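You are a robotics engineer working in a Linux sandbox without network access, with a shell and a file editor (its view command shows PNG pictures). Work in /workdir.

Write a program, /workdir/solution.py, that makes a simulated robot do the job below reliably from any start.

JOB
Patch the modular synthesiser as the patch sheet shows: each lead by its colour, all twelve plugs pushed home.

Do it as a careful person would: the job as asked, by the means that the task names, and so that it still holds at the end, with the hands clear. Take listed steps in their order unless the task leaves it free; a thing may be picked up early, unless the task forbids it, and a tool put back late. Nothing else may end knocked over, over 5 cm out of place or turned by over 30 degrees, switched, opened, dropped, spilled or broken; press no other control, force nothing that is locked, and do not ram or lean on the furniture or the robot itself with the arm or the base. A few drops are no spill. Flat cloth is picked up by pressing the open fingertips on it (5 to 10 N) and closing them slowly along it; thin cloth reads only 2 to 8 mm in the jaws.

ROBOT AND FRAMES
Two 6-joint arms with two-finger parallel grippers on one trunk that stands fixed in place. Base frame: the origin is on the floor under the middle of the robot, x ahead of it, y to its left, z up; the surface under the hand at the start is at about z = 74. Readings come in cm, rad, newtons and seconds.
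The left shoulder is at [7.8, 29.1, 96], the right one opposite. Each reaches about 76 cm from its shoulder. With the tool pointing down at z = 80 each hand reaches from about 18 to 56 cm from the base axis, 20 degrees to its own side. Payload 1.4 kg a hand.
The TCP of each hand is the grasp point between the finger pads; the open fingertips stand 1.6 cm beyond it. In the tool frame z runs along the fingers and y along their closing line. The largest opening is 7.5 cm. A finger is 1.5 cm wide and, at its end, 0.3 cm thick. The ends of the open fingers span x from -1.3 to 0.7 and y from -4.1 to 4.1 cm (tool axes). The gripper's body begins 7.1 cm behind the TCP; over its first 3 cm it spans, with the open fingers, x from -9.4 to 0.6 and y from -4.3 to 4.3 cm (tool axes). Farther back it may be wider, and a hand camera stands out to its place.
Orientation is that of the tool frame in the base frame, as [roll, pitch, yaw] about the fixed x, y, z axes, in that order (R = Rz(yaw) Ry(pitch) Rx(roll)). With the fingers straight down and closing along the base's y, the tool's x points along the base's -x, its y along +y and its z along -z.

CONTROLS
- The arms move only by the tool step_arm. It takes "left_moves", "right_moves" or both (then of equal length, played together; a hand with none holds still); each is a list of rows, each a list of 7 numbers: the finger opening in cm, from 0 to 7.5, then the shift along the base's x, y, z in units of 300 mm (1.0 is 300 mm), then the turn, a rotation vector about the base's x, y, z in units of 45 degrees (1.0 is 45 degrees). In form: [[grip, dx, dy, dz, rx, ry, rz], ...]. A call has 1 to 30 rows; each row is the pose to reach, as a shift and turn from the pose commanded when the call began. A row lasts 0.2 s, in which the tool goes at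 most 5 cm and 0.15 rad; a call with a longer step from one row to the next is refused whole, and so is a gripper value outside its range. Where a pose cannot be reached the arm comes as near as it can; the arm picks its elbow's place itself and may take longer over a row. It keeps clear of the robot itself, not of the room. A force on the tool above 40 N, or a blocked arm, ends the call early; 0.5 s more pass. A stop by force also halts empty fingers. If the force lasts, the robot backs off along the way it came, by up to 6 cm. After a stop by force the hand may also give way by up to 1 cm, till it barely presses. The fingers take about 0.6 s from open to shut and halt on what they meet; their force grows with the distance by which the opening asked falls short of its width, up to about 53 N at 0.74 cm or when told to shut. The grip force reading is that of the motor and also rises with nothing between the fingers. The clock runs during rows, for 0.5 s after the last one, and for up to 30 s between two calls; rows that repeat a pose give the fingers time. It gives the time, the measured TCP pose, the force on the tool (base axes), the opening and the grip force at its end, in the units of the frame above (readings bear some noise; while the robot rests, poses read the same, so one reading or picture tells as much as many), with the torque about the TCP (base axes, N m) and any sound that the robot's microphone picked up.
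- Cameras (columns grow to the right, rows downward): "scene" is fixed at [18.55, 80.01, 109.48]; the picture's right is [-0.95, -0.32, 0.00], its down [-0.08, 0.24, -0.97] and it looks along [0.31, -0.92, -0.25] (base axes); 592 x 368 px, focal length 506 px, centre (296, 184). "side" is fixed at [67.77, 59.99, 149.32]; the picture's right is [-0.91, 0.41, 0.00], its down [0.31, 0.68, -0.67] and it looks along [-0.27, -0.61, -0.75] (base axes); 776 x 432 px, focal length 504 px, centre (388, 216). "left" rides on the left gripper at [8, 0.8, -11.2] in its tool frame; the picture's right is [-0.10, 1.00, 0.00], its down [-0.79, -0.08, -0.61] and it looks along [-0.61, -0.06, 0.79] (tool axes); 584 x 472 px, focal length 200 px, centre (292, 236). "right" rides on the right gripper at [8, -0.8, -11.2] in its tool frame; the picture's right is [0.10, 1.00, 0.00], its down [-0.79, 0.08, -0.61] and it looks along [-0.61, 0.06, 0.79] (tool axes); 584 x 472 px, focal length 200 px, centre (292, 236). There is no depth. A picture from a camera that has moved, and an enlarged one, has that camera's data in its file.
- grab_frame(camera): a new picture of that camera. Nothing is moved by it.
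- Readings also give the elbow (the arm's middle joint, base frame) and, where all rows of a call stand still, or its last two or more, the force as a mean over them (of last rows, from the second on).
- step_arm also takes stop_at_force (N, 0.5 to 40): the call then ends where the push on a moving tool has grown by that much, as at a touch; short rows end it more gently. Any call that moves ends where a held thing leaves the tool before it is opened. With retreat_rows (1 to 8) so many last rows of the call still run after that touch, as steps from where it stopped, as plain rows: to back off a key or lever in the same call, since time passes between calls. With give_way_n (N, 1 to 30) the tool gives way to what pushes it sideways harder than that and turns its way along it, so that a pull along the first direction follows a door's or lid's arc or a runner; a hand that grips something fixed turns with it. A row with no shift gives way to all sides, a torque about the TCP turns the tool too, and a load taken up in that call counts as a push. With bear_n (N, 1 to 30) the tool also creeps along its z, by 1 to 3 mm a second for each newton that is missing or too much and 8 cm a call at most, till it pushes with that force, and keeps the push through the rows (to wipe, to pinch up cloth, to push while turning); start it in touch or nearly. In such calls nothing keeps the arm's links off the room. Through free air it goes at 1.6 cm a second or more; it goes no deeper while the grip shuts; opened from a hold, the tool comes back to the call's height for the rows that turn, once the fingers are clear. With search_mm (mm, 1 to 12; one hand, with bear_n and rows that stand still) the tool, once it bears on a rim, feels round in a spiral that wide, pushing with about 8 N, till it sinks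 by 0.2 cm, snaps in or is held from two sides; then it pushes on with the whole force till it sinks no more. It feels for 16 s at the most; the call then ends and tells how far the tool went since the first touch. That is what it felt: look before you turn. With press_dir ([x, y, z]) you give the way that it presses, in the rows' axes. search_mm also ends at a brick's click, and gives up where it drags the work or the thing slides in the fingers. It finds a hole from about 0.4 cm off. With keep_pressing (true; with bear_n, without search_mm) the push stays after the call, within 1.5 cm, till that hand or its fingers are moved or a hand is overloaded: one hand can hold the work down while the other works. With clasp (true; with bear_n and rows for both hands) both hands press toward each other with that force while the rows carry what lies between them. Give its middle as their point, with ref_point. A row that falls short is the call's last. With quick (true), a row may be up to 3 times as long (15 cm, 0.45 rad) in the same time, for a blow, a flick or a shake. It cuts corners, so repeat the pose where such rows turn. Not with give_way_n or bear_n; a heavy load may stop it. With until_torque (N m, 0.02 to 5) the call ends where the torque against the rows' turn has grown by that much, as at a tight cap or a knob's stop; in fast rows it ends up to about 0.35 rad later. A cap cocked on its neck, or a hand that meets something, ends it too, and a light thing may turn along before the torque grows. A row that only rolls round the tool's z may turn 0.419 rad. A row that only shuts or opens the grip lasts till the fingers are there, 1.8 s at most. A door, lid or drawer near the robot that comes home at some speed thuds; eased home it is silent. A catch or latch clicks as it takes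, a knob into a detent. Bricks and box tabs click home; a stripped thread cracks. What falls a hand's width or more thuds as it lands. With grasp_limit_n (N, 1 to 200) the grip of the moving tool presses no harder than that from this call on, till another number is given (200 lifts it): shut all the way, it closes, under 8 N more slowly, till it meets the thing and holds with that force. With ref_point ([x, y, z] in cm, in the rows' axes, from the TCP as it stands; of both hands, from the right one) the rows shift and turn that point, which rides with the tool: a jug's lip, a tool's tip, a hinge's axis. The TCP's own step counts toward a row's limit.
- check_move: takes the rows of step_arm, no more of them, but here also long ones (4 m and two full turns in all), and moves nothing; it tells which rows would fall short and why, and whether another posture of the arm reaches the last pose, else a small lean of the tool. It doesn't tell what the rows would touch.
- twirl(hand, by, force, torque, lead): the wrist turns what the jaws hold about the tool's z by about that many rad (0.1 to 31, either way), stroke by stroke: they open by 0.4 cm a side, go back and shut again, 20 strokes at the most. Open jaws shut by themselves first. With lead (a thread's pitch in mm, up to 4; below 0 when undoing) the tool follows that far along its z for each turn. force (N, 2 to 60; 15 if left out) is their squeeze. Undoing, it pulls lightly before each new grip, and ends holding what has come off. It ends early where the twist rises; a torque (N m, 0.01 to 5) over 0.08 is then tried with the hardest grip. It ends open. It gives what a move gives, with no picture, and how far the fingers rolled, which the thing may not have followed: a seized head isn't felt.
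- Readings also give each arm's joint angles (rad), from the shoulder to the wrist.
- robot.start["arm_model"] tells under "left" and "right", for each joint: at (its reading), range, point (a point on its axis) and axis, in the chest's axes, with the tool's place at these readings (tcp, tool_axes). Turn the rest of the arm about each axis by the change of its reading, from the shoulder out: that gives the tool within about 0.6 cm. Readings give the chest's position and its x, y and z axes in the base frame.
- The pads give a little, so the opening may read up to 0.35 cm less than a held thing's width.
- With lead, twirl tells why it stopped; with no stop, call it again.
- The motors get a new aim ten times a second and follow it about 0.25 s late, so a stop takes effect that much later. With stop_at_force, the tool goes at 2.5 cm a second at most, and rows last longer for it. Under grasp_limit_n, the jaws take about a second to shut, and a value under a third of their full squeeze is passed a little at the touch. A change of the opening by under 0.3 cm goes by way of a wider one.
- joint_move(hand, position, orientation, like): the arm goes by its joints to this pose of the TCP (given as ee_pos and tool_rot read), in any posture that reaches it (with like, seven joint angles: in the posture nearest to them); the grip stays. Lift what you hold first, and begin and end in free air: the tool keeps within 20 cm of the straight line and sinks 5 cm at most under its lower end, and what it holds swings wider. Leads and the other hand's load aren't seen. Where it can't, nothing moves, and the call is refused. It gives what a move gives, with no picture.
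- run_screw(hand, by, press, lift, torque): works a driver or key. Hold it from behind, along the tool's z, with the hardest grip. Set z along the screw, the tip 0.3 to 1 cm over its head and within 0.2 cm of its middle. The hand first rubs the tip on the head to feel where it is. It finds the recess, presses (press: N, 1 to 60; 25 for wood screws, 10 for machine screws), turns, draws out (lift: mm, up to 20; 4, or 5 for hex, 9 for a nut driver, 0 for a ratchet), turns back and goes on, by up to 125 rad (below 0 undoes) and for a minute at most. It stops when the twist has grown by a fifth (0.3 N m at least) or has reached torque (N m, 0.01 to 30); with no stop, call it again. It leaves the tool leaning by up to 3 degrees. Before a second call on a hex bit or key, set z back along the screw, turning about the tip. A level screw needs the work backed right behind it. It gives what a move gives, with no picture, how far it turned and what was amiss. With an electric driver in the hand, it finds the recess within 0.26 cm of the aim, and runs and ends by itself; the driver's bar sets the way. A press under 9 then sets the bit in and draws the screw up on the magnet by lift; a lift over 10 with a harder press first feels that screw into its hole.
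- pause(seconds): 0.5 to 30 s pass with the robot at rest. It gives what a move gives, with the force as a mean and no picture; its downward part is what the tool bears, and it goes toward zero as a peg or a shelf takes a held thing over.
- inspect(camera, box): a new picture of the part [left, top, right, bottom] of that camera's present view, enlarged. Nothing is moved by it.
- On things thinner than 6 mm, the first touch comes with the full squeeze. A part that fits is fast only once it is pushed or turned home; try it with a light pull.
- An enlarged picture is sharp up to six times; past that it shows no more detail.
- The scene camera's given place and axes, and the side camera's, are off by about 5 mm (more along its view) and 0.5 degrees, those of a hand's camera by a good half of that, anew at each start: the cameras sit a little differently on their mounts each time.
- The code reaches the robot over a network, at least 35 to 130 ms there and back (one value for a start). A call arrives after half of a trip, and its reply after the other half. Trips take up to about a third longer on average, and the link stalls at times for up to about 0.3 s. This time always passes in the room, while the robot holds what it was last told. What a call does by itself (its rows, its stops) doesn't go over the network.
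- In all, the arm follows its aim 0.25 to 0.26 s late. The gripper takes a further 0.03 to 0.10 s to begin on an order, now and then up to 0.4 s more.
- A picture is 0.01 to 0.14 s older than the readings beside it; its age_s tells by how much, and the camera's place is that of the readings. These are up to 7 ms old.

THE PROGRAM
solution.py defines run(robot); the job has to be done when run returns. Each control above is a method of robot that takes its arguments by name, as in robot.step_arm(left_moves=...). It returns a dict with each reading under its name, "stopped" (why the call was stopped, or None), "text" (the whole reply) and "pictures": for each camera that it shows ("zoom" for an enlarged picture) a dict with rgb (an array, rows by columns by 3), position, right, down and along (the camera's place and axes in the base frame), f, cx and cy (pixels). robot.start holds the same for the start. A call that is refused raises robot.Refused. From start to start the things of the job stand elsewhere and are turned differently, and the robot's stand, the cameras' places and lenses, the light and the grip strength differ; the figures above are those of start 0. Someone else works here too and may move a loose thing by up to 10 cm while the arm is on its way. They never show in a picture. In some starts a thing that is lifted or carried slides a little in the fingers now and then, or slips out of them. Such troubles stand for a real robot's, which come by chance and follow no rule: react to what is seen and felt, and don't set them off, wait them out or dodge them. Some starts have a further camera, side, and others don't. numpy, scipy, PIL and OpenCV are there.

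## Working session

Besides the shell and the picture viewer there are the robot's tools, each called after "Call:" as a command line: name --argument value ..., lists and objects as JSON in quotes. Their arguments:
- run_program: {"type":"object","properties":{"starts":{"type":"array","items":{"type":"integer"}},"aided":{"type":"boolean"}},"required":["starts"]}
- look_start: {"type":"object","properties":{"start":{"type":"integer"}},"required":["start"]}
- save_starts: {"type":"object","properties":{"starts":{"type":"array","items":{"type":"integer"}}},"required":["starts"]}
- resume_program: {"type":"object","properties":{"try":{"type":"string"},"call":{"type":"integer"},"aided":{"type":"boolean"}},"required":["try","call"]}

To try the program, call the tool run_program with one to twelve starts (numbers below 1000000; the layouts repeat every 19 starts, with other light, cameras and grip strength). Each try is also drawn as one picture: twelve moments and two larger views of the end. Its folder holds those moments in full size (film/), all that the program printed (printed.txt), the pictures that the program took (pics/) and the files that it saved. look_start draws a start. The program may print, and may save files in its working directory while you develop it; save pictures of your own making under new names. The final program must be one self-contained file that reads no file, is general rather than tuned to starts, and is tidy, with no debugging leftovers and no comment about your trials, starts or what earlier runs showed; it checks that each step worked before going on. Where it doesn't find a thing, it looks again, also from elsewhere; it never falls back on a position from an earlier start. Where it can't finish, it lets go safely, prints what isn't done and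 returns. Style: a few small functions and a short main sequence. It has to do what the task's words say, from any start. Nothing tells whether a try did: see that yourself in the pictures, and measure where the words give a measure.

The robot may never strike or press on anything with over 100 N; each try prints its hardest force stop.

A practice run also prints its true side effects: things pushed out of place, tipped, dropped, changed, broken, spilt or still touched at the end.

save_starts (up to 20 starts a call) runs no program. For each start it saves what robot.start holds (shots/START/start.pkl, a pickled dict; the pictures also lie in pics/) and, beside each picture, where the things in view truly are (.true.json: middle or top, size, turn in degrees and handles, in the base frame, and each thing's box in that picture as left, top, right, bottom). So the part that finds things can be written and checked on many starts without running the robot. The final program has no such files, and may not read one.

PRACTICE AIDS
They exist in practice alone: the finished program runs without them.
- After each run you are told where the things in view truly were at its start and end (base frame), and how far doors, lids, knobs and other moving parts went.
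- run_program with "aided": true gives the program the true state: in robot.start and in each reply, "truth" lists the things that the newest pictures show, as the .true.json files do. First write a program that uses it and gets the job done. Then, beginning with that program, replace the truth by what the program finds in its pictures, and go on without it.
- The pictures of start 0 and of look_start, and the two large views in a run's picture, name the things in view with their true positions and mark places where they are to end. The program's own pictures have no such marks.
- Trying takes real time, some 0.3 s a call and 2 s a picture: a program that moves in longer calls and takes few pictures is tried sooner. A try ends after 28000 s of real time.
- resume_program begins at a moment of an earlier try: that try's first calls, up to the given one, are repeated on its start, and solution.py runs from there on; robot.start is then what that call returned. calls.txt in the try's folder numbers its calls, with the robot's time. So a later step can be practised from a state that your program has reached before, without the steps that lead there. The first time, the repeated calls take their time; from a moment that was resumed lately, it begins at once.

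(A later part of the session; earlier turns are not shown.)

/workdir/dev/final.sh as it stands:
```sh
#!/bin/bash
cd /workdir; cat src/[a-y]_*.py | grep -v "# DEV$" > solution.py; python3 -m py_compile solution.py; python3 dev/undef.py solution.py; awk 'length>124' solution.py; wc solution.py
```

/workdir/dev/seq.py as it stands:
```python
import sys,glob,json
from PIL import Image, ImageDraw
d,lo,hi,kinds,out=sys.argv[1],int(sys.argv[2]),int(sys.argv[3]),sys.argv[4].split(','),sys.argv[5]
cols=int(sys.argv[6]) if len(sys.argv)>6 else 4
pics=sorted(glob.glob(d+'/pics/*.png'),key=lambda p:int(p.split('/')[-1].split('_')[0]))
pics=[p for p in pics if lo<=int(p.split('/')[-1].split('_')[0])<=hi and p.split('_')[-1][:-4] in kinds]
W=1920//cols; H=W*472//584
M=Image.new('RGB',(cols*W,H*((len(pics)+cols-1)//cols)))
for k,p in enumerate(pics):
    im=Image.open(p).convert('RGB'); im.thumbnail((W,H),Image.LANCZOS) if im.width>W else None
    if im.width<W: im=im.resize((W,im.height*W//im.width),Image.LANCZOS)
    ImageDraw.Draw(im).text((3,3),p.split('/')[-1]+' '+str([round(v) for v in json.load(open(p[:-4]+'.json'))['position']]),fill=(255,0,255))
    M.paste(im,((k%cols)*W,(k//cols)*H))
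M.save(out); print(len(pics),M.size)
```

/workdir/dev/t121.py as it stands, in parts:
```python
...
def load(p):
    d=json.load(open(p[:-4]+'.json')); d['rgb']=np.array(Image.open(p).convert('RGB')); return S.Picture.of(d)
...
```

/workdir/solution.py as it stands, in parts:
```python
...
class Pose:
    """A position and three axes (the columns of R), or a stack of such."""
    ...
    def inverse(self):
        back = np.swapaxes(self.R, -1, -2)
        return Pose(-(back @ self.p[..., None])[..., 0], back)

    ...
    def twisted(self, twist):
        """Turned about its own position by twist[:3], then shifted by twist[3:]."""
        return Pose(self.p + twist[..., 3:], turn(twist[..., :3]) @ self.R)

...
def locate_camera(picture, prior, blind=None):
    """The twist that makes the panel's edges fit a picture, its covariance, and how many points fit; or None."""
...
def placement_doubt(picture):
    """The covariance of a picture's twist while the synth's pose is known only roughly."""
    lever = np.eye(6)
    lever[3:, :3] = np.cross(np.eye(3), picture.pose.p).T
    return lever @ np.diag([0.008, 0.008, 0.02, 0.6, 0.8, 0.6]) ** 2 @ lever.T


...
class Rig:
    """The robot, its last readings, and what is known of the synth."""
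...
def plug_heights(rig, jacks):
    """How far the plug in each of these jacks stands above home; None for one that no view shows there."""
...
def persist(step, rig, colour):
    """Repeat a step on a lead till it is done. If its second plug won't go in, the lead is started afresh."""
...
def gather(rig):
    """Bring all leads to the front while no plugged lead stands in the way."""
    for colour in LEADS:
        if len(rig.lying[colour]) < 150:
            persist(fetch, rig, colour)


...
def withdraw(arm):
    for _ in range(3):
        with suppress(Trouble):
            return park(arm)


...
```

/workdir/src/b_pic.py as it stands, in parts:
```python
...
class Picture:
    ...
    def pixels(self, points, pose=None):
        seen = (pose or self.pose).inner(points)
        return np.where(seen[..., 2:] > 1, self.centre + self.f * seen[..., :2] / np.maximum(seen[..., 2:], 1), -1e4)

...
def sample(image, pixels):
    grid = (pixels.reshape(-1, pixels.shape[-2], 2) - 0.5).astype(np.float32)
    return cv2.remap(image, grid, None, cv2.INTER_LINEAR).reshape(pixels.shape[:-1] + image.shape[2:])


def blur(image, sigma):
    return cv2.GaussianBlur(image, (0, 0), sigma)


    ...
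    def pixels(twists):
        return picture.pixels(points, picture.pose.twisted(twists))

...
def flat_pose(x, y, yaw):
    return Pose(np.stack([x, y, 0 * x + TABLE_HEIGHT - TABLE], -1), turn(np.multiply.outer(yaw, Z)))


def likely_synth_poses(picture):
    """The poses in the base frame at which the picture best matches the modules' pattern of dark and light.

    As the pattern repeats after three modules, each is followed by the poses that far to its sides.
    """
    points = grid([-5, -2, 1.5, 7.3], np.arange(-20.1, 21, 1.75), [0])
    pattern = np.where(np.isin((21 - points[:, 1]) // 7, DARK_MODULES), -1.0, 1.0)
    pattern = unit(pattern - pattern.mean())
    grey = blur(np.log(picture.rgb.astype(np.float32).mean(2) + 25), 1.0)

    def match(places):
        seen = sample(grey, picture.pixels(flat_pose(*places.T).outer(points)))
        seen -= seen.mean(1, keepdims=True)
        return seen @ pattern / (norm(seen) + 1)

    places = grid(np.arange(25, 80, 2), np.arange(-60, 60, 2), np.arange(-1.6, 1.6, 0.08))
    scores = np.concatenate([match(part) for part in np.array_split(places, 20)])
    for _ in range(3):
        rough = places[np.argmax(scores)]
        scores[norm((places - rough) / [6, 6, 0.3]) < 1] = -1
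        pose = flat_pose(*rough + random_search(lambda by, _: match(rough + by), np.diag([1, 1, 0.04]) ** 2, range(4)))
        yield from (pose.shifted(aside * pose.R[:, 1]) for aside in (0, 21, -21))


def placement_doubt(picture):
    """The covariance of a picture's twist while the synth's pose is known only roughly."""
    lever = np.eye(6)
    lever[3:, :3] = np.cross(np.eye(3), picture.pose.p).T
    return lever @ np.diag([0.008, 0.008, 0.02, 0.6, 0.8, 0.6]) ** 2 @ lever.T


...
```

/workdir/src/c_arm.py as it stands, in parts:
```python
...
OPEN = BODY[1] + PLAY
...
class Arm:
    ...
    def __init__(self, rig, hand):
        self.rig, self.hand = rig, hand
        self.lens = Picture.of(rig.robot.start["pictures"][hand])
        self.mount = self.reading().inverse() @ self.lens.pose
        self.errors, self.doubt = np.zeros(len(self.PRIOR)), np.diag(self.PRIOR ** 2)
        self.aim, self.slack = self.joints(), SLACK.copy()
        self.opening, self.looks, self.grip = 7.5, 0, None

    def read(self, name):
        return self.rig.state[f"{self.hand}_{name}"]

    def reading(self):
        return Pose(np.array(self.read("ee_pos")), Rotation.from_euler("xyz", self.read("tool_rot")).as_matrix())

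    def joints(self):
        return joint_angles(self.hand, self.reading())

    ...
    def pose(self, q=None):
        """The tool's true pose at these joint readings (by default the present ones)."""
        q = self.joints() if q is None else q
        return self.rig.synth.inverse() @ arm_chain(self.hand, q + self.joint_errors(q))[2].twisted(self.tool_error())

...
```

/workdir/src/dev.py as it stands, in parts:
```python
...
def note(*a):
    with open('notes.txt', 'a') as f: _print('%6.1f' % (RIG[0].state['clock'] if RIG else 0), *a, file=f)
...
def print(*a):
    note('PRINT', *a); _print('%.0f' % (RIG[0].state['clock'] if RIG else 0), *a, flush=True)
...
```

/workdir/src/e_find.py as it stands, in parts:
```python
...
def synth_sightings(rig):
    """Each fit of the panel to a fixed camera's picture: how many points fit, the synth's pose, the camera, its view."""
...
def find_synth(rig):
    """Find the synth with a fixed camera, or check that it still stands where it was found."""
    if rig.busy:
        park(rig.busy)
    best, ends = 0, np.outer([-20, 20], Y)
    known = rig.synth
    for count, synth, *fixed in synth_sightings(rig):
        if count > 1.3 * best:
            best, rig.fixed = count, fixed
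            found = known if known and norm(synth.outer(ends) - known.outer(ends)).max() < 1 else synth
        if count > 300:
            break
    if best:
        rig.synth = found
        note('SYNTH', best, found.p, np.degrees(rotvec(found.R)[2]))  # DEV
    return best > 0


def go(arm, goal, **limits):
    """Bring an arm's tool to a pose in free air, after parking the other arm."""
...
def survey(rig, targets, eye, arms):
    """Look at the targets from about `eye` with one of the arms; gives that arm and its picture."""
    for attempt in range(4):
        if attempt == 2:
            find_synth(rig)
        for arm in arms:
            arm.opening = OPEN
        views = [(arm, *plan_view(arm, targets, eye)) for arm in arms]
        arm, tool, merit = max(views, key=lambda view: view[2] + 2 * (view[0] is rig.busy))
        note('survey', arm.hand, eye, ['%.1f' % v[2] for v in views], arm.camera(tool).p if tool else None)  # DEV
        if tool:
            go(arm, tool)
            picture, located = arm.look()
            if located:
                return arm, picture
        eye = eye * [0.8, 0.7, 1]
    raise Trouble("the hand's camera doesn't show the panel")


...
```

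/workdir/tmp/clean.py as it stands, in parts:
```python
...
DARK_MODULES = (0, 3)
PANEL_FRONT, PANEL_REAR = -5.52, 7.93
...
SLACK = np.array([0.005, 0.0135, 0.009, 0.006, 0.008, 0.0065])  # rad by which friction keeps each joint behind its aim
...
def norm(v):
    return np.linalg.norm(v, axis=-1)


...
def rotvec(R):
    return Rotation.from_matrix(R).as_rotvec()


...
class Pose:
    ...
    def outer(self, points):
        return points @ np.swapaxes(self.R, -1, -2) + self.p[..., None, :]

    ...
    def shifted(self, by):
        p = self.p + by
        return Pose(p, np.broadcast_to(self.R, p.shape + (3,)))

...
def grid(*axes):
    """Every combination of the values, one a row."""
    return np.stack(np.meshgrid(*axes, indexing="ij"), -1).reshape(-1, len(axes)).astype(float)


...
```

View /workdir/tmp/s1.png

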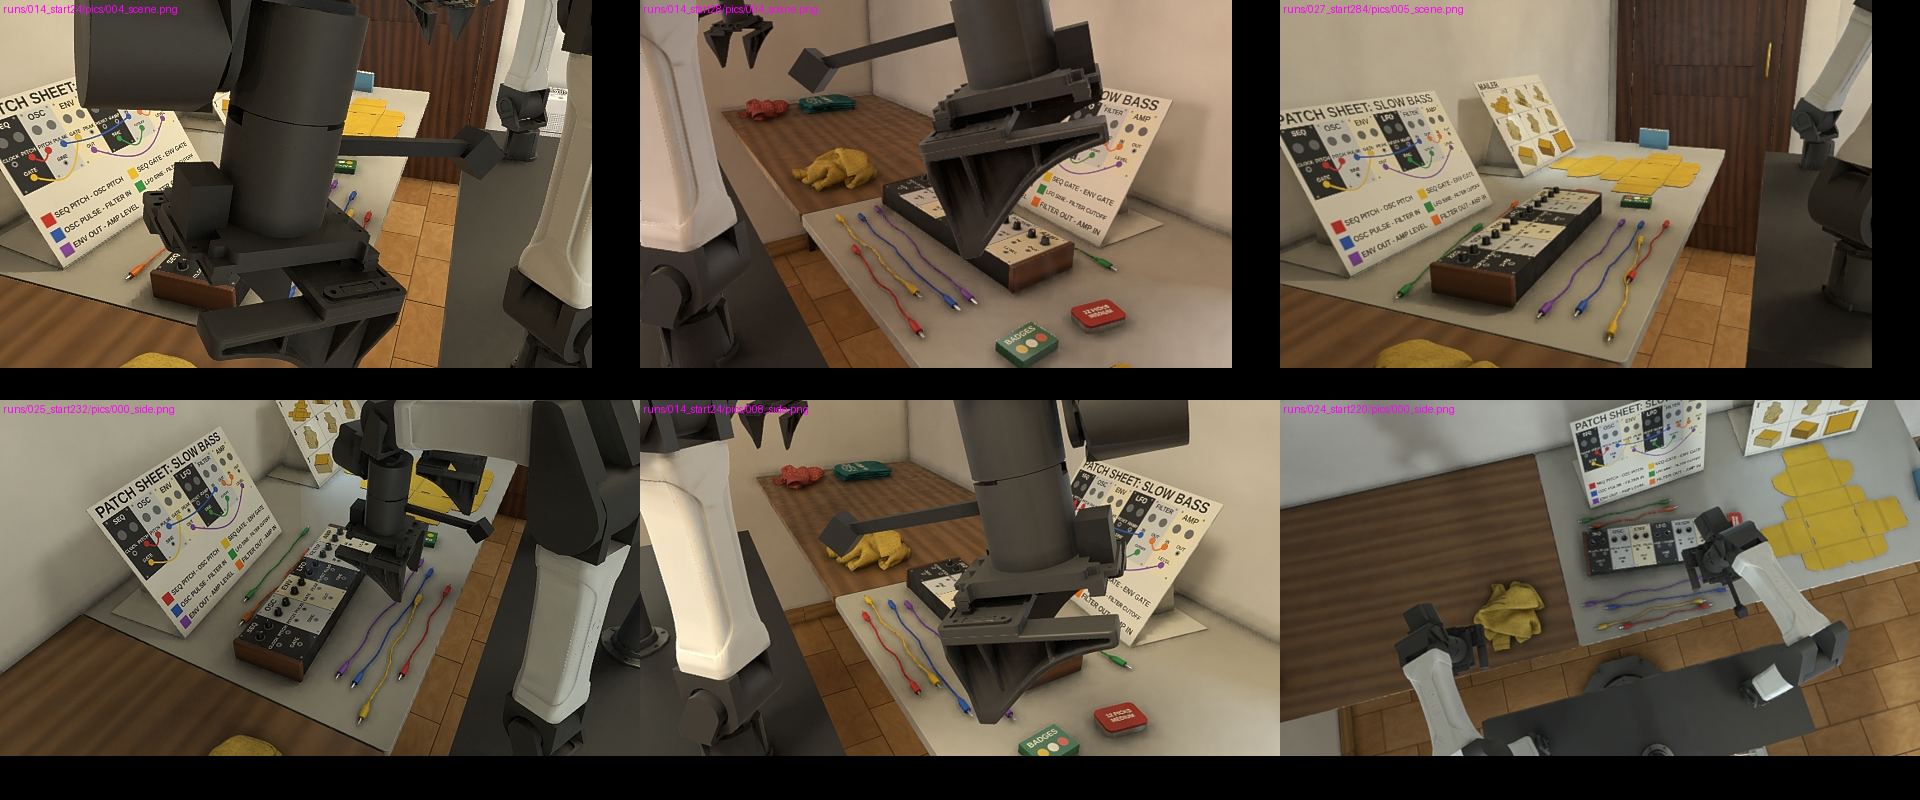

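```bash
cd /workdir && python3 - <<'E'
import re
p='src/b_pic.py'; s=open(p).read()
a=s.index('def likely_synth_poses'); b=s.index('def placement_doubt')
s=s[:a]+'''def synth_pattern():
    """The synth's shades from above, from 0 (dark) to 1, every 0.5 cm, and the place of the first of them."""
    x, y = np.meshgrid(np.arange(-6.5, 10, 0.5), np.arange(-22, 22.5, 0.5), indexing="ij")
    dark = np.isin((21 - y) // 7, DARK_MODULES) | (abs(y) > 21) | (x < PANEL_FRONT)
    table, knobs = x > PANEL_REAR, abs(x - 4.3) < 1
    return np.float32(np.select([table, dark, knobs], [0.6, 0, 0.3], 1)), np.array([x[0, 0], y[0, 0], 0])


def likely_synth_poses(picture):
    """The poses in the base frame at which the picture best matches the synth's pattern of dark and light.

    As the pattern repeats after three modules, each is followed by the poses that far to its sides.
    """
    pattern, corner = synth_pattern()
    grey = blur(np.log(picture.rgb.astype(np.float32).mean(2) + 25), 0.7)
    area = grid(*[np.arange(-80, 80, 0.5)] * 2, [0]).reshape(320, 320, 3)
    grain = np.float32(np.random.default_rng(0).normal(0, 0.15, (320, 320)))  # keeps faint patterns from matching

    def best_match(yaw):
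        frame = flat_pose(50, 0, yaw)
        scores = cv2.matchTemplate(sample(grey, picture.pixels(frame.outer(area))) + grain, pattern, cv2.TM_CCOEFF_NORMED)
        return scores.max(), frame.shifted(frame.R @ (area[np.unravel_index(scores.argmax(), scores.shape)] - corner))

    poses = [pose for _, pose in sorted(map(best_match, np.arange(-1.6, 1.6, 0.03)), key=lambda match: -match[0])]
    for _ in range(3):
        best = poses[0]
        poses = [pose for pose in poses if apart(pose, best) > 6]
        yield from (best.shifted(aside * best.R[:, 1]) for aside in (0, 21, -21))


'''+s[b:]
s=s.replace('''def synth_pattern():''','''def apart(synth, other):
    """How far the synth's ends lie from where they do in another pose."""
    ends = np.outer([-20, 20], Y)
    return norm(synth.outer(ends) - other.outer(ends)).max()


def synth_pattern():''')
open(p,'w').write(s)

p='src/c_arm.py'; s=open(p).read()
s=s.replace('''        self.errors, self.doubt = np.zeros(len(self.PRIOR)), np.diag(self.PRIOR ** 2)
        self.aim, self.slack = self.joints(), SLACK.copy()
        self.opening, self.looks, self.grip = 7.5, 0, None

''','''        self.aim, self.slack = self.joints(), SLACK.copy()
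        self.opening, self.grip = 7.5, None
        self.forget()

    def forget(self):
        """Begin to learn the arm's errors anew."""
        self.errors, self.doubt, self.looks = np.zeros(len(self.PRIOR)), np.diag(self.PRIOR ** 2), 0

''')
open(p,'w').write(s)

p='src/e_find.py'; s=open(p).read()
a=s.index('    best, ends = 0'); b=s.index('def go(')
s=s[:a]+'''    best, found = 0, rig.synth
    for count, synth, *fixed in synth_sightings(rig):
        if count > 1.3 * best:
            best, found, rig.fixed = count, synth, fixed
        if count > 300:
            break
    if best and (not rig.synth or apart(found, rig.synth) > 1):
        rig.synth = found
        for arm in rig.arms:
            arm.forget()
        note('SYNTH', best, found.p, np.degrees(rotvec(found.R)[2]))  # DEV
    return best > 0


'''+s[b:]
s=s.replace('''        if attempt == 2:
            find_synth(rig)
        for arm in arms:
            arm.opening = OPEN
''','''        if attempt == 2:
            find_synth(rig)
        for arm in arms:
            arm.opening = OPEN
            if attempt == 2:
                arm.forget()
''')
open(p,'w').write(s)
E
grep -n "looks\|doubt" src/d_plan.py src/f_work.py src/e_find.py | head -20; cat src/d_plan.py | sed -n 1,140p
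```

```text
src/f_work.py:30:    if not arm.looks:
src/e_find.py:15:            found = locate_camera(picture, placement_doubt(picture))
src/e_find.py:99:    picture, doubt = without_plugged(arm.rig, arm.zoom(rough.p, 4), colour), np.sqrt(0.02 + arm.camera_doubt()[5, 5])
src/e_find.py:106:        fits = [fit_loose_plug(picture, colour, guess, doubt, rough if seen_before else None) for guess in guesses]
src/e_find.py:163:        doubtful = [jack for jack, height in heights.items() if height is None or (attempt < 3 and height > LOOSE)]
src/e_find.py:164:        if not doubtful:
src/e_find.py:166:        targets = np.array([JACKS[jack] + Z for jack in doubtful])
src/e_find.py:170:        while doubtful:
src/e_find.py:171:            middle = np.array([-1.5, JACKS[doubtful[0]][1], 1])
src/e_find.py:173:            for jack in [jack for jack in doubtful if abs(JACKS[jack][1] - middle[1]) < 5.5]:
src/e_find.py:174:                doubtful.remove(jack)


# ---------------------------------------------------------------- planning

ARCH = 11.0  # how high a plugged lead stands over the panel


def room_distance(rig, points, stand=18.0, spare=None):
    """How far points are from the table, the synth and its plugs (but the one in `spare`), and the things around."""
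    points = np.float32(points)
    boxes = [CASE, ((3.2, -20.5, -9), (5, 20.5, 1.6)), ((-14, -36, -9), (11, -27, -2.5))]
    boxes += [(JACKS[jack] - 0.65, JACKS[jack] + [0.65, 0.65, 4.0]) for jack in rig.seated if jack != spare]
    in_base = np.float32(rig.synth.outer(points.reshape(-1, 3))).reshape(points.shape)
    in_base[..., 1] = abs(in_base[..., 1])
    return np.min([points[..., 2] - TABLE, 0.94 * (stand - points[..., 0]) + 0.34 * (points[..., 2] - TABLE),
                   *(box_distance(in_base, *box) - 1.5 for box in TRUNK),
                   *(box_distance(points, *box) for box in boxes)], 0)


def clearances(arm, tools, opening=OPEN, **room):
    """How far each sphere of the gripper is from the room, at each pose."""
    spheres = gripper_spheres(arm.hand, opening)
    return room_distance(arm.rig, tools.outer(spheres[:, :3]), **room) - spheres[:, 3]


def arch_distances(rig, points):
    """How far points are from the space in which each plugged lead arches; below zero inside."""
    pairs = (np.array([JACKS[jack] for jack in rig.jacks_of(colour)]) for colour in LEADS)
    boxes = [(pair.min(0) - [2, 2, 0], pair.max(0) + [2, 2, ARCH]) for pair in pairs if len(pair) == 2]
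    return np.array([np.full(points.shape[:-1], 99.0)] + [box_distance(np.float32(points), *box) for box in boxes])


def brushing(arm, tools):
    """How deep the gripper is among the plugged leads' arches, at each pose. The camera may hook one and counts most."""
    spheres = gripper_spheres(arm.hand, OPEN)
    spheres = np.vstack([spheres[-3:] + [0, 0, 0, 1], spheres[-4::-3]])
    weights = np.r_[0.5, 0.5, 0.5, np.full(len(spheres) - 3, 1 / len(spheres))]
    return np.clip(spheres[:, 3] - arch_distances(arm.rig, tools.outer(spheres[:, :3])), 0, 2).sum(0) @ weights


def gap_to_leads(rig, points, colours):
    """How far points are, across the table, from the loose leads of these colours; and how high the nearest is there."""
    lying = np.vstack([[99, 0, TABLE]] + [rig.lying[colour] for colour in colours if not rig.jacks_of(colour)])
    gaps, nearest = cKDTree(lying[:, :2]).query(points[..., :2])
    return gaps, lying[nearest, 2]


def treading(arm, tools, opening=OPEN):
    """How deep the open gripper would tread into the other loose leads, at each pose."""
    points = tools.outer(gripper_spheres(arm.hand, opening)[4:, :3])
    low, depths = points[..., 2] < TABLE + 1.4, np.zeros(points.shape[:-1])
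    gaps, tops = gap_to_leads(arm.rig, points[low], [colour for colour in LEADS if colour != arm.rig.colour])
    depths[low] = np.clip(tops + 0.1 - points[low][:, 2], 0, 1.2) * np.interp(gaps, (0.2, 0.9), (1, 0))
    return depths.max(-1)


def too_near(gaps, way, wanted):
    """By how much the gaps along a way fall short of what is wanted. Toward its ends, less will do."""
    near_ends = np.minimum(gaps[0] + 0.4 * norm(way - way[0]), gaps[-1] + 0.4 * norm(way - way[-1]))
    return max((np.minimum(near_ends, wanted) - gaps).max(), 0)


def plan_way(arm, goal, tether=None, stand=18.0):
    """Joint angles that lead to a tool pose, clear of the room; a tether (place, length) keeps the fingertips near."""
    start, end, spheres = arm.joints(), limited(arm.joints_for(goal)), gripper_spheres(arm.hand, arm.opening)
    offsets = np.vstack([grid([0, -5], [0], [0, 3, 7, 12, 18]), grid([-10], [0], [3, 10])])
    first, last = (limited(arm.joints_for(pose.shifted(offsets)), np.minimum(EASY_LOW, q), np.maximum(EASY_HIGH, q))
                   for pose, q in ((arm.pose(), start), (goal, end)))
    ways = np.array([[start, a, b, end] for a in first for b in last])
    along = np.hstack([np.linspace(ways[:, k], ways[:, k + 1], count, axis=1) for k, count in enumerate((4, 14, 4))])
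    tools = arm.pose(along.reshape(-1, 6))
    tools = Pose(tools.p.reshape(len(ways), -1, 3), tools.R.reshape(len(ways), -1, 3, 3))
    costs = norm(np.diff(tools.p, axis=1)).sum(1) / 25 + 1.5 * brushing(arm, tools).sum(1)
    if tether:
        costs += 2 * np.maximum(norm(tools.p - tether[0]).max(1) - tether[1], 0)
    best = np.inf, None
    for k in np.argsort(costs):
        if costs[k] < best[0]:
            room = clearances(arm, tools[k], arm.opening, stand=stand).min(1)
            arches = (arch_distances(arm.rig, tools[k].outer(spheres[:, :3])) - spheres[:, 3]).min((0, 2))
            near = 3 * too_near(room, tools.p[k], 3.5) + 1.5 * too_near(arches, tools.p[k], min(arches[-1], 2))
            best = min(best, (costs[k] + near, k))
    note('way', 'cost %.1f (%.1f)' % (best[0], costs[best[1]]), offsets[best[1] // len(offsets)], offsets[best[1] % len(offsets)])  # DEV
    return ways[best[1], 1:]


def within_reach(arm, tool, shift):
    """The tool pose shifted by as much of `shift` as the arm can reach, but by a third of it at least."""
    tools = tool.shifted(np.outer(np.linspace(1, 1 / 3, 9), shift))
    return tools[np.argmax(np.minimum(joint_margin(arm.joints_for(tools)), -0.02))]


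def tipped_to_reach(arm, tool):
    """Joint angles for a tool pose that is tipped forward as far as the arm needs to reach it."""
    side = heading(arm.joints_for(tool)[0] + np.pi / 2) @ arm.rig.synth.R
    q = arm.joints_for(tool.twisted(np.outer(np.arange(0, -1.8, -0.1), np.r_[side, 0, 0, 0])))
    margin = np.minimum(q - EASY_LOW, EASY_HIGH - q)[:, :4].min(1)
    return limited(q[np.argmax(np.minimum(margin, 0.03))], EASY_LOW, EASY_HIGH)


def dangling(arm, tool):
    """Joint angles near a tool pose, at which the held lead hangs down where it would from that pose."""
    bend, aim = arm.grip.held.outer(-8 * Z[None]), tool
    for _ in range(2):
        aim = aim.shifted((tool.outer(bend) - arm.pose(tipped_to_reach(arm, aim)).outer(bend))[0] * [1, 1, 0])
    return tipped_to_reach(arm, aim)


def share_in_view(arm, tools, points):
    """How many of the points the camera shows from each tool pose, past the gripper and the case, from 0 to 1."""
    cameras = arm.camera(tools)
    pixels = arm.lens.pixels(points, cameras)
    sight = cameras.p[:, None] - points
    at_panel_height = points + sight * np.clip(-points[:, 2:] / np.maximum(sight[..., 2:], 0.1), 0, 1)
    past_case = (points[:, 2] > 0) | (box_distance(at_panel_height, *CASE) > 0.2)
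    return (arm.lens.shows(pixels, 25) & (sample(arm.blind(), pixels) == 0) & past_case).mean(1)


def plan_view(arm, targets, eye):
    """A tool pose from which the camera, about at `eye`, sees most of the targets past the gripper; and its merit."""
    rng, count = arm.rig.random, 5000
    q = rng.uniform(JOINT_LOW, JOINT_HIGH, (count, 6))
    toward = arm.rig.synth.outer(eye[None])[0] - SHOULDERS[arm.hand]
    q[:, :5] = q[:, :5] * [0, 0, 0, 0.65, 0.6] + [np.arctan2(toward[1], toward[0]), 0.5, 1.5, 0.5, 0]
    R = arm.rig.synth.R.T @ arm_chain(arm.hand, q)[2].R
    eyes = eye + rng.normal(0, [3, 5, 3], (count, 3))
    tools = Pose(eyes - R @ arm.mount.p, R)
    q = arm.joints_for(tools)
    tools, q, eyes = (values[joint_margin(q) > 0.05] for values in (tools, q, eyes))
    if not len(q):
        return None, -np.inf
    panel = np.minimum(share_in_view(arm, tools, np.array(list(JACKS.values())) + 0.1 * Z), 0.5)
    merit = 10 * share_in_view(arm, tools, targets) + 4 * panel - norm(eyes - eye) / 8 - 0.4 * abs(q - arm.joints()).max(1)
    best = np.argsort(-merit)[:60]
    merit = merit[best] + np.minimum(clearances(arm, tools[best]).min(1) - 6, 0) - 5 * brushing(arm, tools[best])
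    return tools[best[np.argmax(merit)]], merit.max()


@dataclass
class Grip:
```

```bash
cd /workdir && python3 - <<'E'
p='src/e_find.py'; s=open(p).read()
s=s.replace('''            find_synth(rig)
        for arm in arms:
            arm.opening = OPEN
            if attempt == 2:
                arm.forget()
''','''            find_synth(rig)
            for arm in arms:
                arm.forget()
        for arm in arms:
            arm.opening = OPEN
''')
open(p,'w').write(s)
E
bash dev/final.sh; diff solution.py old/final_033.py | grep -c '^[<>]'; cp solution.py tmp/cand.py
cat > dev/t124.py <<'E'
from t121 import *
from S import *
def one(r):
    start,cam,p,z,pose,n=r
    view=load(p); t=time.process_time()
    L=list(likely_synth_poses(view)); rough=L[0]; t=time.process_time()-t
    pic=load(z); pic.pose=rough.inverse()@view.pose
    f=locate_camera(pic,placement_doubt(pic))
    if not f: return start,cam,n,0,99,t,len(L)
    a=view.pose@pic.pose.twisted(f[0]).inverse(); b=view.pose@Pose(*pose).inverse()
    return start,cam,n,f[2],apart(a,b),t,len(L)
if __name__=='__main__':
    R=[r for r in pickle.load(open('tmp/refs.pkl','rb')) if r[3]]
    with Pool(2) as P: R=P.map(one,R)
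    for r in R:
        if r[3]<r[2]-25 or r[4]>0.4: print(r)
    print(len(R),np.percentile([r[3] for r in R],[0,2,5,50]),np.percentile([r[4] for r in R],[50,95,99]),np.mean([r[5] for r in R]),set(r[6] for r in R))
E
time SOL=tmp/cand.py OMP_NUM_THREADS=1 python3 dev/t124.py
```

```text
undefined set() unused {'__init__', '__getitem__', 'run', '__matmul__', '_'}
 1750 10993 85103 solution.py
64
(232, 'side', np.int64(340), 0, 99, 1.138693790000005, 9)
(220, 'side', np.int64(295), np.int64(166), np.float64(21.029536849323264), 1.136755294000011, 9)
206 [  0.   288.   305.25 395.5 ] [0.01368881 0.04585362 0.067217  ] 1.0462521896747576 {9}
real	2m42.092s
user	5m3.244s
sys	0m9.935s
```

```bash
cd /workdir && cp tmp/cand.py solution.py && cat >> solution.py <<'E'


def run(robot):
    rig = Rig(robot)
    for arm in rig.arms:
        withdraw(arm)
    find_synth(rig)
    true = rig.synth
    print("found", true.p)
    rig.synth = true.shifted(true.R @ np.array([-1.07, 5.3, 0]))
    gather(rig)
    print("gathered", robot.start["clock"], rig.state["clock"], [(a.looks, a.errors[a.SHIFT]) for a in rig.arms], rig.synth.p)
    find_synth(rig)
    print("again", rig.synth.p, [a.looks for a in rig.arms])
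    persist(plug_in, rig, "orange")
    print(rig.seated, rig.state["clock"], [(a.looks, a.errors[a.SHIFT]) for a in rig.arms])
    print("now the learnt errors alone are spoilt")
    for arm in rig.arms:
        arm.errors[arm.SHIFT] += true.R @ np.array([0, 4.0, 0])
    persist(plug_in, rig, "red")
    print(rig.seated, rig.state["clock"], [(a.looks, a.errors[a.SHIFT]) for a in rig.arms])
    print(plug_heights(rig, list(rig.seated)))
    withdraw(rig.busy)
E
```

```text
(no output)
```

Call:
run_program --starts '[301]'

```text
start 301: the program ran to its end; ended at 571 s after 382 calls; force stops 0; side effects: none; picture: runs/034_start301/film.png
truly, at the start (base frame, cm): red patch lead middle [36.7, 17.4, 74.3]; red plug middle [27.4, 26.8, 74.6], turned 45.0 degrees; red plug middle [45.8, 7.9, 74.6], turned -136.0 degrees; yellow patch lead middle [37.2, 22.2, 74.3]; yellow plug middle [25.7, 33.5, 74.6], turned -135.0 degrees; yellow plug middle [48.9, 11.0, 74.6], turned 46.0 degrees; blue patch lead middle [42.9, 19.7, 74.3]; blue plug middle [30.4, 33.0, 74.6], turned -137.0 degrees; blue plug middle [55.4, 6.5, 74.6], turned 44.0 degrees; green patch lead middle [57.1, 49.8, 74.3]; green plug middle [47.1, 59.9, 74.6], turned 45.0 degrees; green plug middle [67.0, 39.6, 74.6], turned -136.0 degrees; purple patch lead middle [41.8, 25.6, 74.3]; purple plug middle [28.4, 39.4, 74.6], turned -137.0 degrees; purple plug middle [55.2, 11.8, 74.6], turned 45.0 degrees; orange patch lead middle [62.5, 39.0, 74.3]
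truly, at the end (base frame, cm): red patch lead middle [48.6, 35.5, 86.9]; red plug middle [45.8, 37.6, 80.0], turned 57.0 degrees; red plug middle [48.3, 35.1, 80.0], turned 160.0 degrees; yellow patch lead middle [37.6, 22.5, 74.3]; yellow plug middle [25.7, 33.4, 74.6], turned -141.0 degrees; yellow plug middle [48.9, 10.9, 74.6], turned 49.0 degrees; blue patch lead middle [43.0, 20.4, 74.3]; blue plug middle [30.1, 33.1, 74.6], turned -134.0 degrees; blue plug middle [55.1, 6.8, 74.6], turned 40.0 degrees; green patch lead middle [49.8, 17.8, 74.4]; green plug middle [41.6, 28.4, 74.6], turned -110.0 degrees; green plug middle [58.9, 7.2, 74.6], turned 48.0 degrees; purple patch lead middle [41.8, 25.6, 74.3]; purple plug middle [28.4, 39.4, 74.6], turned -142.0 degrees; purple plug middle [55.2, 11.8, 74.6], turned 48.0 degrees; orange patch lead middle [65.9, 18.3, 87.0]
found [55.79015821 29.1901691  79.        ]
gathered 0.0 113.0 [(8, array([-4.47451605,  3.59493506, -0.8205049 ])), (0, array([0., 0., 0.]))] [51.309638   32.21669163 79.        ]
again [55.79016595 29.19850337 79.        ] [0, 0]
Trouble: the orange plug isn't where it was seen
Trouble: the orange plug isn't where it was seen
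Trouble: the orange plug isn't where it was seen
Trouble: the orange plug isn't where it was seen
{'FILTER OUT': 'orange', 'AMP IN': 'orange'} 454.3 [(15, array([-0.2801691 ,  0.81276137, -0.25009831])), (8, array([0.90490272, 0.98783655, 0.1860071 ]))]
now the learnt errors alone are spoilt
{'FILTER OUT': 'orange', 'AMP IN': 'orange', 'SEQ PITCH': 'red', 'OSC PITCH': 'red'} 533.0 [(21, array([-2.95365942,  3.68161609, -0.40307714])), (8, array([-1.90111037,  3.83850147,  0.1860071 ]))]
{'FILTER OUT': np.float64(-0.05430754659300474), 'AMP IN': np.float64(0.03190771598595221), 'SEQ PITCH': np.float64(0.010870643402038471), 'OSC PITCH': np.float64(0.028073925446011616)}
```

```bash
cd /workdir && cp tmp/cand.py solution.py && ls runs/034_start301/pics | grep png | tr '\n' ' '; echo; cat src/b_plug.py
```

```text
000_left.png 000_right.png 000_scene.png 000_side.png 006_scene.png 007_zoom.png 011_left.png 012_zoom.png 016_left.png 017_zoom.png 018_zoom.png 022_left.png 023_zoom.png 044_left.png 045_zoom.png 047_zoom.png 049_left.png 053_left.png 054_zoom.png 055_zoom.png 059_left.png 060_zoom.png 085_left.png 086_zoom.png 087_zoom.png 091_scene.png 092_zoom.png 093_zoom.png 097_left.png 098_zoom.png 099_zoom.png 102_left.png 103_zoom.png 120_left.png 121_zoom.png 124_left.png 125_zoom.png 133_left.png 134_zoom.png 138_zoom.png 155_left.png 156_zoom.png 158_left.png 159_zoom.png 160_zoom.png 163_left.png 164_zoom.png 165_zoom.png 169_left.png 172_left.png 174_zoom.png 179_scene.png 180_zoom.png 183_left.png 184_zoom.png 185_zoom.png 186_zoom.png 193_right.png 196_right.png 198_zoom.png 201_scene.png 202_zoom.png 206_left.png 207_zoom.png 208_zoom.png 209_zoom.png 210_zoom.png 217_right.png 219_right.png 221_zoom.png 226_scene.png 227_zoom.png 230_left.png 231_zoom.png 232_zoom.png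 239_right.png 240_zoom.png 242_right.png 243_zoom.png 247_scene.png 248_zoom.png 251_left.png 252_zoom.png 253_zoom.png 254_zoom.png 260_right.png 261_zoom.png 279_right.png 280_zoom.png 283_right.png 285_right.png 287_zoom.png 295_left.png 296_zoom.png 308_left.png 309_zoom.png 311_zoom.png 329_left.png 330_zoom.png 331_zoom.png 334_left.png 336_left.png 339_zoom.png 347_left.png 348_zoom.png 351_zoom.png 362_left.png 364_left.png 365_zoom.png 367_left.png 368_zoom.png 377_left.png 378_zoom.png 380_zoom.png 390_left.png 391_zoom.png 393_zoom.png 395_left.png 396_zoom.png 399_left.png 400_zoom.png 403_left.png 404_zoom.png 407_left.png 408_zoom.png 410_left.png 413_left.png 416_scene.png 417_zoom.png 420_left.png 421_zoom.png 


# ---------------------------------------------------------------- seeing plugs

# Where a plug's outline is looked at: six points on the front face, then a pair on the sides at each z.
OUTLINE_Z = np.repeat([0.75, 0.55, 0.35, 0.1, -0.15, -0.4, -0.7, -1.0, -1.4, -1.8, -2.0, -2.25, -2.7, -3.1], 2)
WHOLE = np.ones(6 + len(OUTLINE_Z), bool)
BESIDE_JAWS = np.r_[WHOLE[:6], abs(OUTLINE_Z + 0.5) > 0.8]


@dataclass
class Fit:
    """A plug's pose, the covariance of its twist, and how well each point of its outline fits, from 0 to 1."""
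    plug: Pose
    covariance: np.ndarray
    fitting: np.ndarray

    def shows(self, points):
        return self.fitting.sum() >= points and self.fitting[:6].sum() >= 1.8

    def merit(self):
        """How well the outline fits, less for a loose plug that would point up, sink into the ground or float."""
        pin = self.plug.R[:, 2]
        afloat = self.plug.p[2] - ground_under(self.plug.p) - resting_height(pin)
        return self.fitting.sum() - 10 * max(pin[2], 0) - min(max(-2 * afloat, afloat), 3)


def colour_mask(picture, colour, strict=False):
    """How surely each pixel has a lead's colour, from 0 to 1. A strict mask leaves out wood, a pale orange."""
    hue = LEADS[colour][0]
    hsv = cv2.cvtColor(blur(picture.rgb.astype(np.float32), 0.7) / np.float32(picture.white), cv2.COLOR_RGB2HSV)
    off = abs((hsv[..., 0] - hue + 180) % 360 - 180)
    saturation = hsv[..., 1] * np.interp(hsv[..., 2], (0, 25, 70, 160, 220), (0, 0.8, 0.92, 0.97, 1.3))
    ramp = (0.42, 0.62) if strict and colour == "orange" else (0.28, 0.5) if hue < 60 else (0.22, 0.42)
    mask = np.clip(((11 if hue < 60 else 22) - off) / 4 + 0.5, 0, 1) * np.float32(np.interp(saturation, ramp, (0, 1)))
    highlight = cv2.getStructuringElement(cv2.MORPH_ELLIPSE, (3 + 2 * int(min(picture.f, 1200) / 160),) * 2)
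    return np.where(hsv[..., 2] > 110, cv2.morphologyEx(mask, cv2.MORPH_CLOSE, highlight), mask)


def plug_outline(plug, eye):
    """Points on plugs' outlines as seen from `eye`, and the outward way at each."""
    pin, view = plug.R[..., None, :, 2], unit(plug.p - eye)[..., None, :]
    slant, across = dot(pin, view)[..., None], unit(np.cross(pin, view))
    away, ahead = np.cross(across, pin) * np.sign(slant), unit(pin - slant * view)
    sine, rounding = np.outer([0.52, 0.7, 0.86], [1, -1]).reshape(-1, 1), 0.12
    cosine = np.sqrt(1 - sine ** 2)
    face_out = unit(sine * abs(slant) * across + cosine * ahead)
    face = (FACE - rounding) * pin + (PLUG_RADIUS - rounding) * (sine * across - cosine * away) + rounding * face_out
    z = OUTLINE_Z[:, None]
    radius = np.interp(z, *PLUG_PROFILE)
    taper = (radius - np.interp(z - 0.01, *PLUG_PROFILE)) / 0.01
    cosine = np.minimum(taper * abs(slant) / np.sqrt(1.0001 - slant ** 2), 0.9)
    radial = np.resize([1, -1], z.shape) * np.sqrt(1 - cosine ** 2) * across + cosine * away
    return (plug.p[..., None, :] + np.concatenate([face, z * pin + radius * radial], -2),
            np.concatenate([face_out, unit(radial - taper * pin)], -2))


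def outline_contrast(picture, mask, plugs, gap):
    """How much higher the mask is `gap` inside the plugs' outlines than outside, at each point of them."""
    points, outward = plug_outline(plugs, picture.pose.p)
    return sample(mask, picture.pixels(points - gap * outward)) - sample(mask, picture.pixels(points + gap * outward))


def stands_out(picture, colour, plug):
    """Whether the colour ends at a plug's outline, as it doesn't on a box of that colour."""
    points, outward = plug_outline(plug, picture.pose.p)
    return sample(colour_mask(picture, colour, strict=True), picture.pixels(points + 0.45 * outward)).mean() < 0.18


def ground_under(points):
    return np.where(box_distance(points * [1, 1, 0], *CASE) < 0.5, 0, TABLE)


def resting_height(pins):
    """How high above the ground plugs rest with their pins pointing these ways."""
    sine = -pins[..., 2]
    cosine = np.sqrt(1.0001 - sine ** 2)
    return np.maximum(PLUG_RADIUS * cosine + 0.9 * abs(sine), 0.17 * cosine + (FACE + PIN_LENGTH) * sine)


def in_work_area(points):
    return ((points > [-32, -36, TABLE - 3]) & (points < [24, 36, 8])).all(-1)


def guess_plugs(picture, colour):
    """Rough poses of what may be plugs, the likeliest first. They are sought where the colour is thickest."""
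    mask, eye = colour_mask(picture, colour, strict=True), picture.pose.p
    thickness = blur(cv2.distanceTransform(np.uint8(mask > 0.6), cv2.DIST_L2, 5), 1.0)
    peaks = (thickness > picture.f / 170) & (thickness >= cv2.dilate(thickness, np.ones((9, 9), np.uint8)))
    pins = unit(heading(np.arange(24) * np.pi / 12) - np.array([0, 0.4, 1, 2.5])[:, None, None] * Z).reshape(-1, 3)
    soft, found = blur(mask, max(0.6, picture.f / 300)), []
    for ray, half_width in zip(picture.rays(np.argwhere(peaks)[:, ::-1] + 0.5), thickness[peaks]):
        by_size = PLUG_RADIUS * picture.f / (half_width + 0.7)
        depths = (np.array([[TABLE], [0]]) + resting_height(pins) - eye[2]) / min(ray[2], -1e-3)
        depths = np.vstack([depths, by_size + 0 * depths[0]])[..., None] + np.zeros(3)
        places = eye + depths[..., None] * ray + np.array([-0.3, 0.2, 0.7])[:, None] * pins[:, None]
        some = in_work_area(places) & (abs(np.log(np.maximum(depths, 1) / by_size)) < 0.4)
        if some.any():
            plugs = pointing(places[some], np.broadcast_to(pins[:, None], places.shape)[some])
            contrast = outline_contrast(picture, soft, plugs, 0.22)
            parts = np.stack([part.mean(1) for part in np.split(contrast, [6, 22], 1)])
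            afloat = abs(plugs.p[:, 2] - ground_under(plugs.p) - resting_height(plugs.R[..., 2]))
            end_on = abs(plugs.R[..., 2] @ unit(ray)) > 0.88
            scores = (parts.sum(0) + parts.min(0)) / 4 - 0.03 * afloat - end_on
            found.append((scores.max(), plugs[np.argmax(scores)]))
    guesses = []
    for score, plug in sorted(found, key=lambda item: -item[0]):
        if score > 0.42 and all(norm(np.cross(plug.p - other.p, unit(plug.p - eye))) > 2 for other in guesses):
            guesses.append(plug)
            plug.score = score  # DEV
            note('guess %s %.2f' % (colour, score), plug.p, plug.R[:, 2])  # DEV
    return guesses


def snap_outline(picture, mask, guess, prior, visible, twist):
    """Draw a plug's outline, from `twist` of a guess on, to the edges of the masked colour."""
    smooth, scale = blur(picture.rgb.astype(np.float32), 0.8), picture.scale(guess.p)
    slop = 0.5 + 0.02 * scale

    def pixels(twists):
        return picture.pixels(plug_outline(guess.twisted(twists), picture.pose.p)[0])

    for reach in np.maximum(2, np.round(np.array([0.3, 0.15, 0.07, 0.04]) * scale)):
        points, outward = plug_outline(guess.twisted(twist), picture.pose.p)
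        inward = unit(picture.pixels(points - 0.01 * outward) - picture.pixels(points))
        found, rise = nearest_edge(smooth, picture.pixels(points), inward, reach, mask)
        usable = visible & (rise > 3) & picture.shows(found, 3)
        twist, covariance, errors = robust_fit(lambda t: dot(pixels(t) - found, inward), twist, prior,
                                               usable * 0.15, max(slop, reach / 4))
    return Fit(guess.twisted(twist), covariance, usable * np.exp(-0.5 * (errors / slop) ** 2))


def fit_plug(picture, colour, guess, prior, visible=WHOLE):
    """Fit a plug's outline near a guess whose twist has the covariance `prior`."""
    mask, scale, inverse = colour_mask(picture, colour), picture.scale(guess.p), np.linalg.inv(prior)

    def score(twists, sigma):
        contrast = outline_contrast(picture, blur(mask, max(sigma * scale, 0.7)), guess.twisted(twists), 1.3 * sigma)
        return contrast @ np.where(visible, 1, 0.3) + contrast[:, :6].sum(1) - 0.2 * dot(twists @ inverse, twists)

    return snap_outline(picture, mask, guess, prior, visible, random_search(score, prior, np.geomspace(0.2, 0.07, 5)))


def fit_loose_plug(picture, colour, guess, doubt, earlier=None):
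    """Fit a plug at whichever slant to the view suits best.

    One that lies flat, within `doubt` of the ground, is preferred, and so is one that points as it did `earlier`.
    """
    eye, mask = picture.pose.p, colour_mask(picture, colour)
    first = fit_plug(picture, colour, guess, spread(0.2, 0.3, 1.5, guess.p - eye))
    view, pin = unit(first.plug.p - eye), first.plug.R[:, 2]
    ahead, face = unit(pin - (pin @ view) * view), first.plug.p + FACE * pin
    fits = [(0, first)]
    for slant in np.radians([-50, -22, 22, 50]):
        pin = np.cos(slant) * ahead + np.sin(slant) * view
        fit = snap_outline(picture, mask, pointing(face - FACE * pin, pin), spread(0.25, 0.3, 2, view), WHOLE, np.zeros(6))
        fits.append((0, fit))
    if earlier and earlier.R[:, 2] @ pin > 0:
        same = pointing(face - FACE * earlier.R[:, 2], earlier.R[:, 2])
        fits.append((1.5, snap_outline(picture, mask, same, spread(0.04, 0.3, 2, view), WHOLE, np.zeros(6))))
    for ground in (TABLE, 0):
        pin = unit(ahead - ahead[2] / min(view[2], -0.05) * view)
        flat = pointing(face + (ground + PLUG_RADIUS - face[2]) / min(view[2], -0.05) * view - FACE * pin, pin)
        if norm(flat.p - first.plug.p) < 6 and ground_under(flat.p) == ground:
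            fit = snap_outline(picture, mask, flat, np.diag([0.015, 0.015, 0.3, 2, 2, doubt]) ** 2, WHOLE, np.zeros(6))
            fits.append((4 - abs(fit.plug.R[2, 2]) / 0.05 - abs(fit.plug.p[2] - flat.p[2]) / (2 * doubt), fit))
    note('   starts', ' '.join('%.0f(%.2f,%.1f)' % (m + f.merit(), f.plug.R[2, 2], f.plug.p[2]) for m, f in fits))  # DEV
    return max(fits, key=lambda item: item[0] + item[1].merit())[1]


def spread(angle, shift, depth=0.0, view=Z):
    """A twist's covariance: `angle` and `shift` every way, and `depth` more along `view`."""
    covariance = np.diag([angle] * 3 + [shift] * 3) ** 2
    covariance[3:, 3:] += depth ** 2 * np.outer(unit(view), unit(view))
    return covariance


def held_spread(tool, plug):
    """The covariance of a held plug's twist: it may have slid and turned between the jaws, but hardly across them."""
    closing = tool.R[:, 1]
    covariance = spread(0.025, 0.25, 0.25, plug.R[:, 2])
    covariance[:3, :3] += 0.13 ** 2 * np.outer(closing, closing)
    return covariance


def fit_held_plug(picture, colour, tool, plug):
    """Fit a held plug as it was taken and as its cable may have turned it since, and keep the better fit."""
    guesses = (plug.twisted(np.r_[angle * tool.R[:, 1], 0, 0, 0]) for angle in (0.03, 0.22))
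    fits = (fit_plug(picture, colour, guess, held_spread(tool, plug), BESIDE_JAWS) for guess in guesses)
    return max(fits, key=lambda fit: fit.fitting.sum() + fit.fitting[:6].sum())
```

```bash
cd /workdir && python3 dev/seq.py runs/034_start301 60 190 zoom,left,right tmp/s1.png 7
```

```text
34 (1918, 1105)
```

View /workdir/tmp/s1.png

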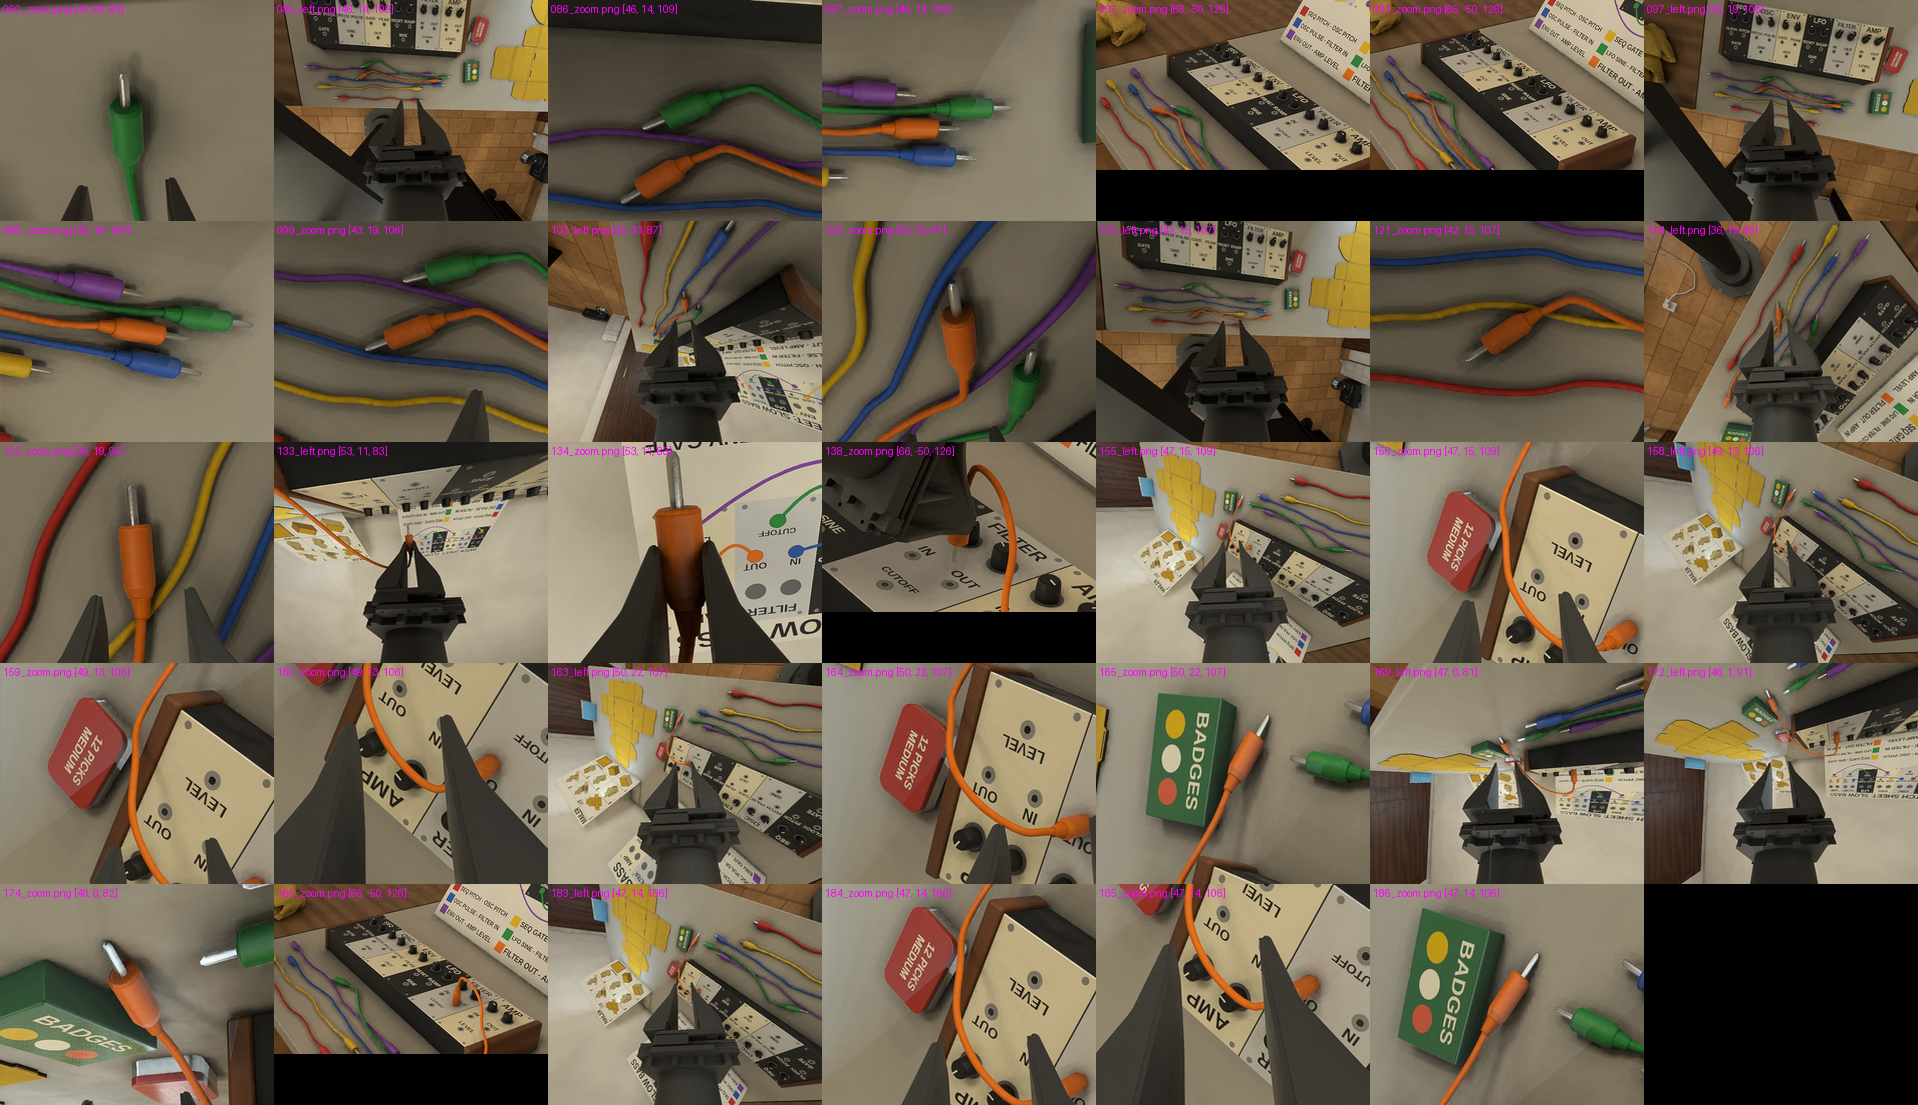

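```bash
cd /workdir && python3 dev/seq.py runs/034_start301 190 290 zoom,left,right tmp/s1.png 7
```

```text
32 (1918, 1105)
```

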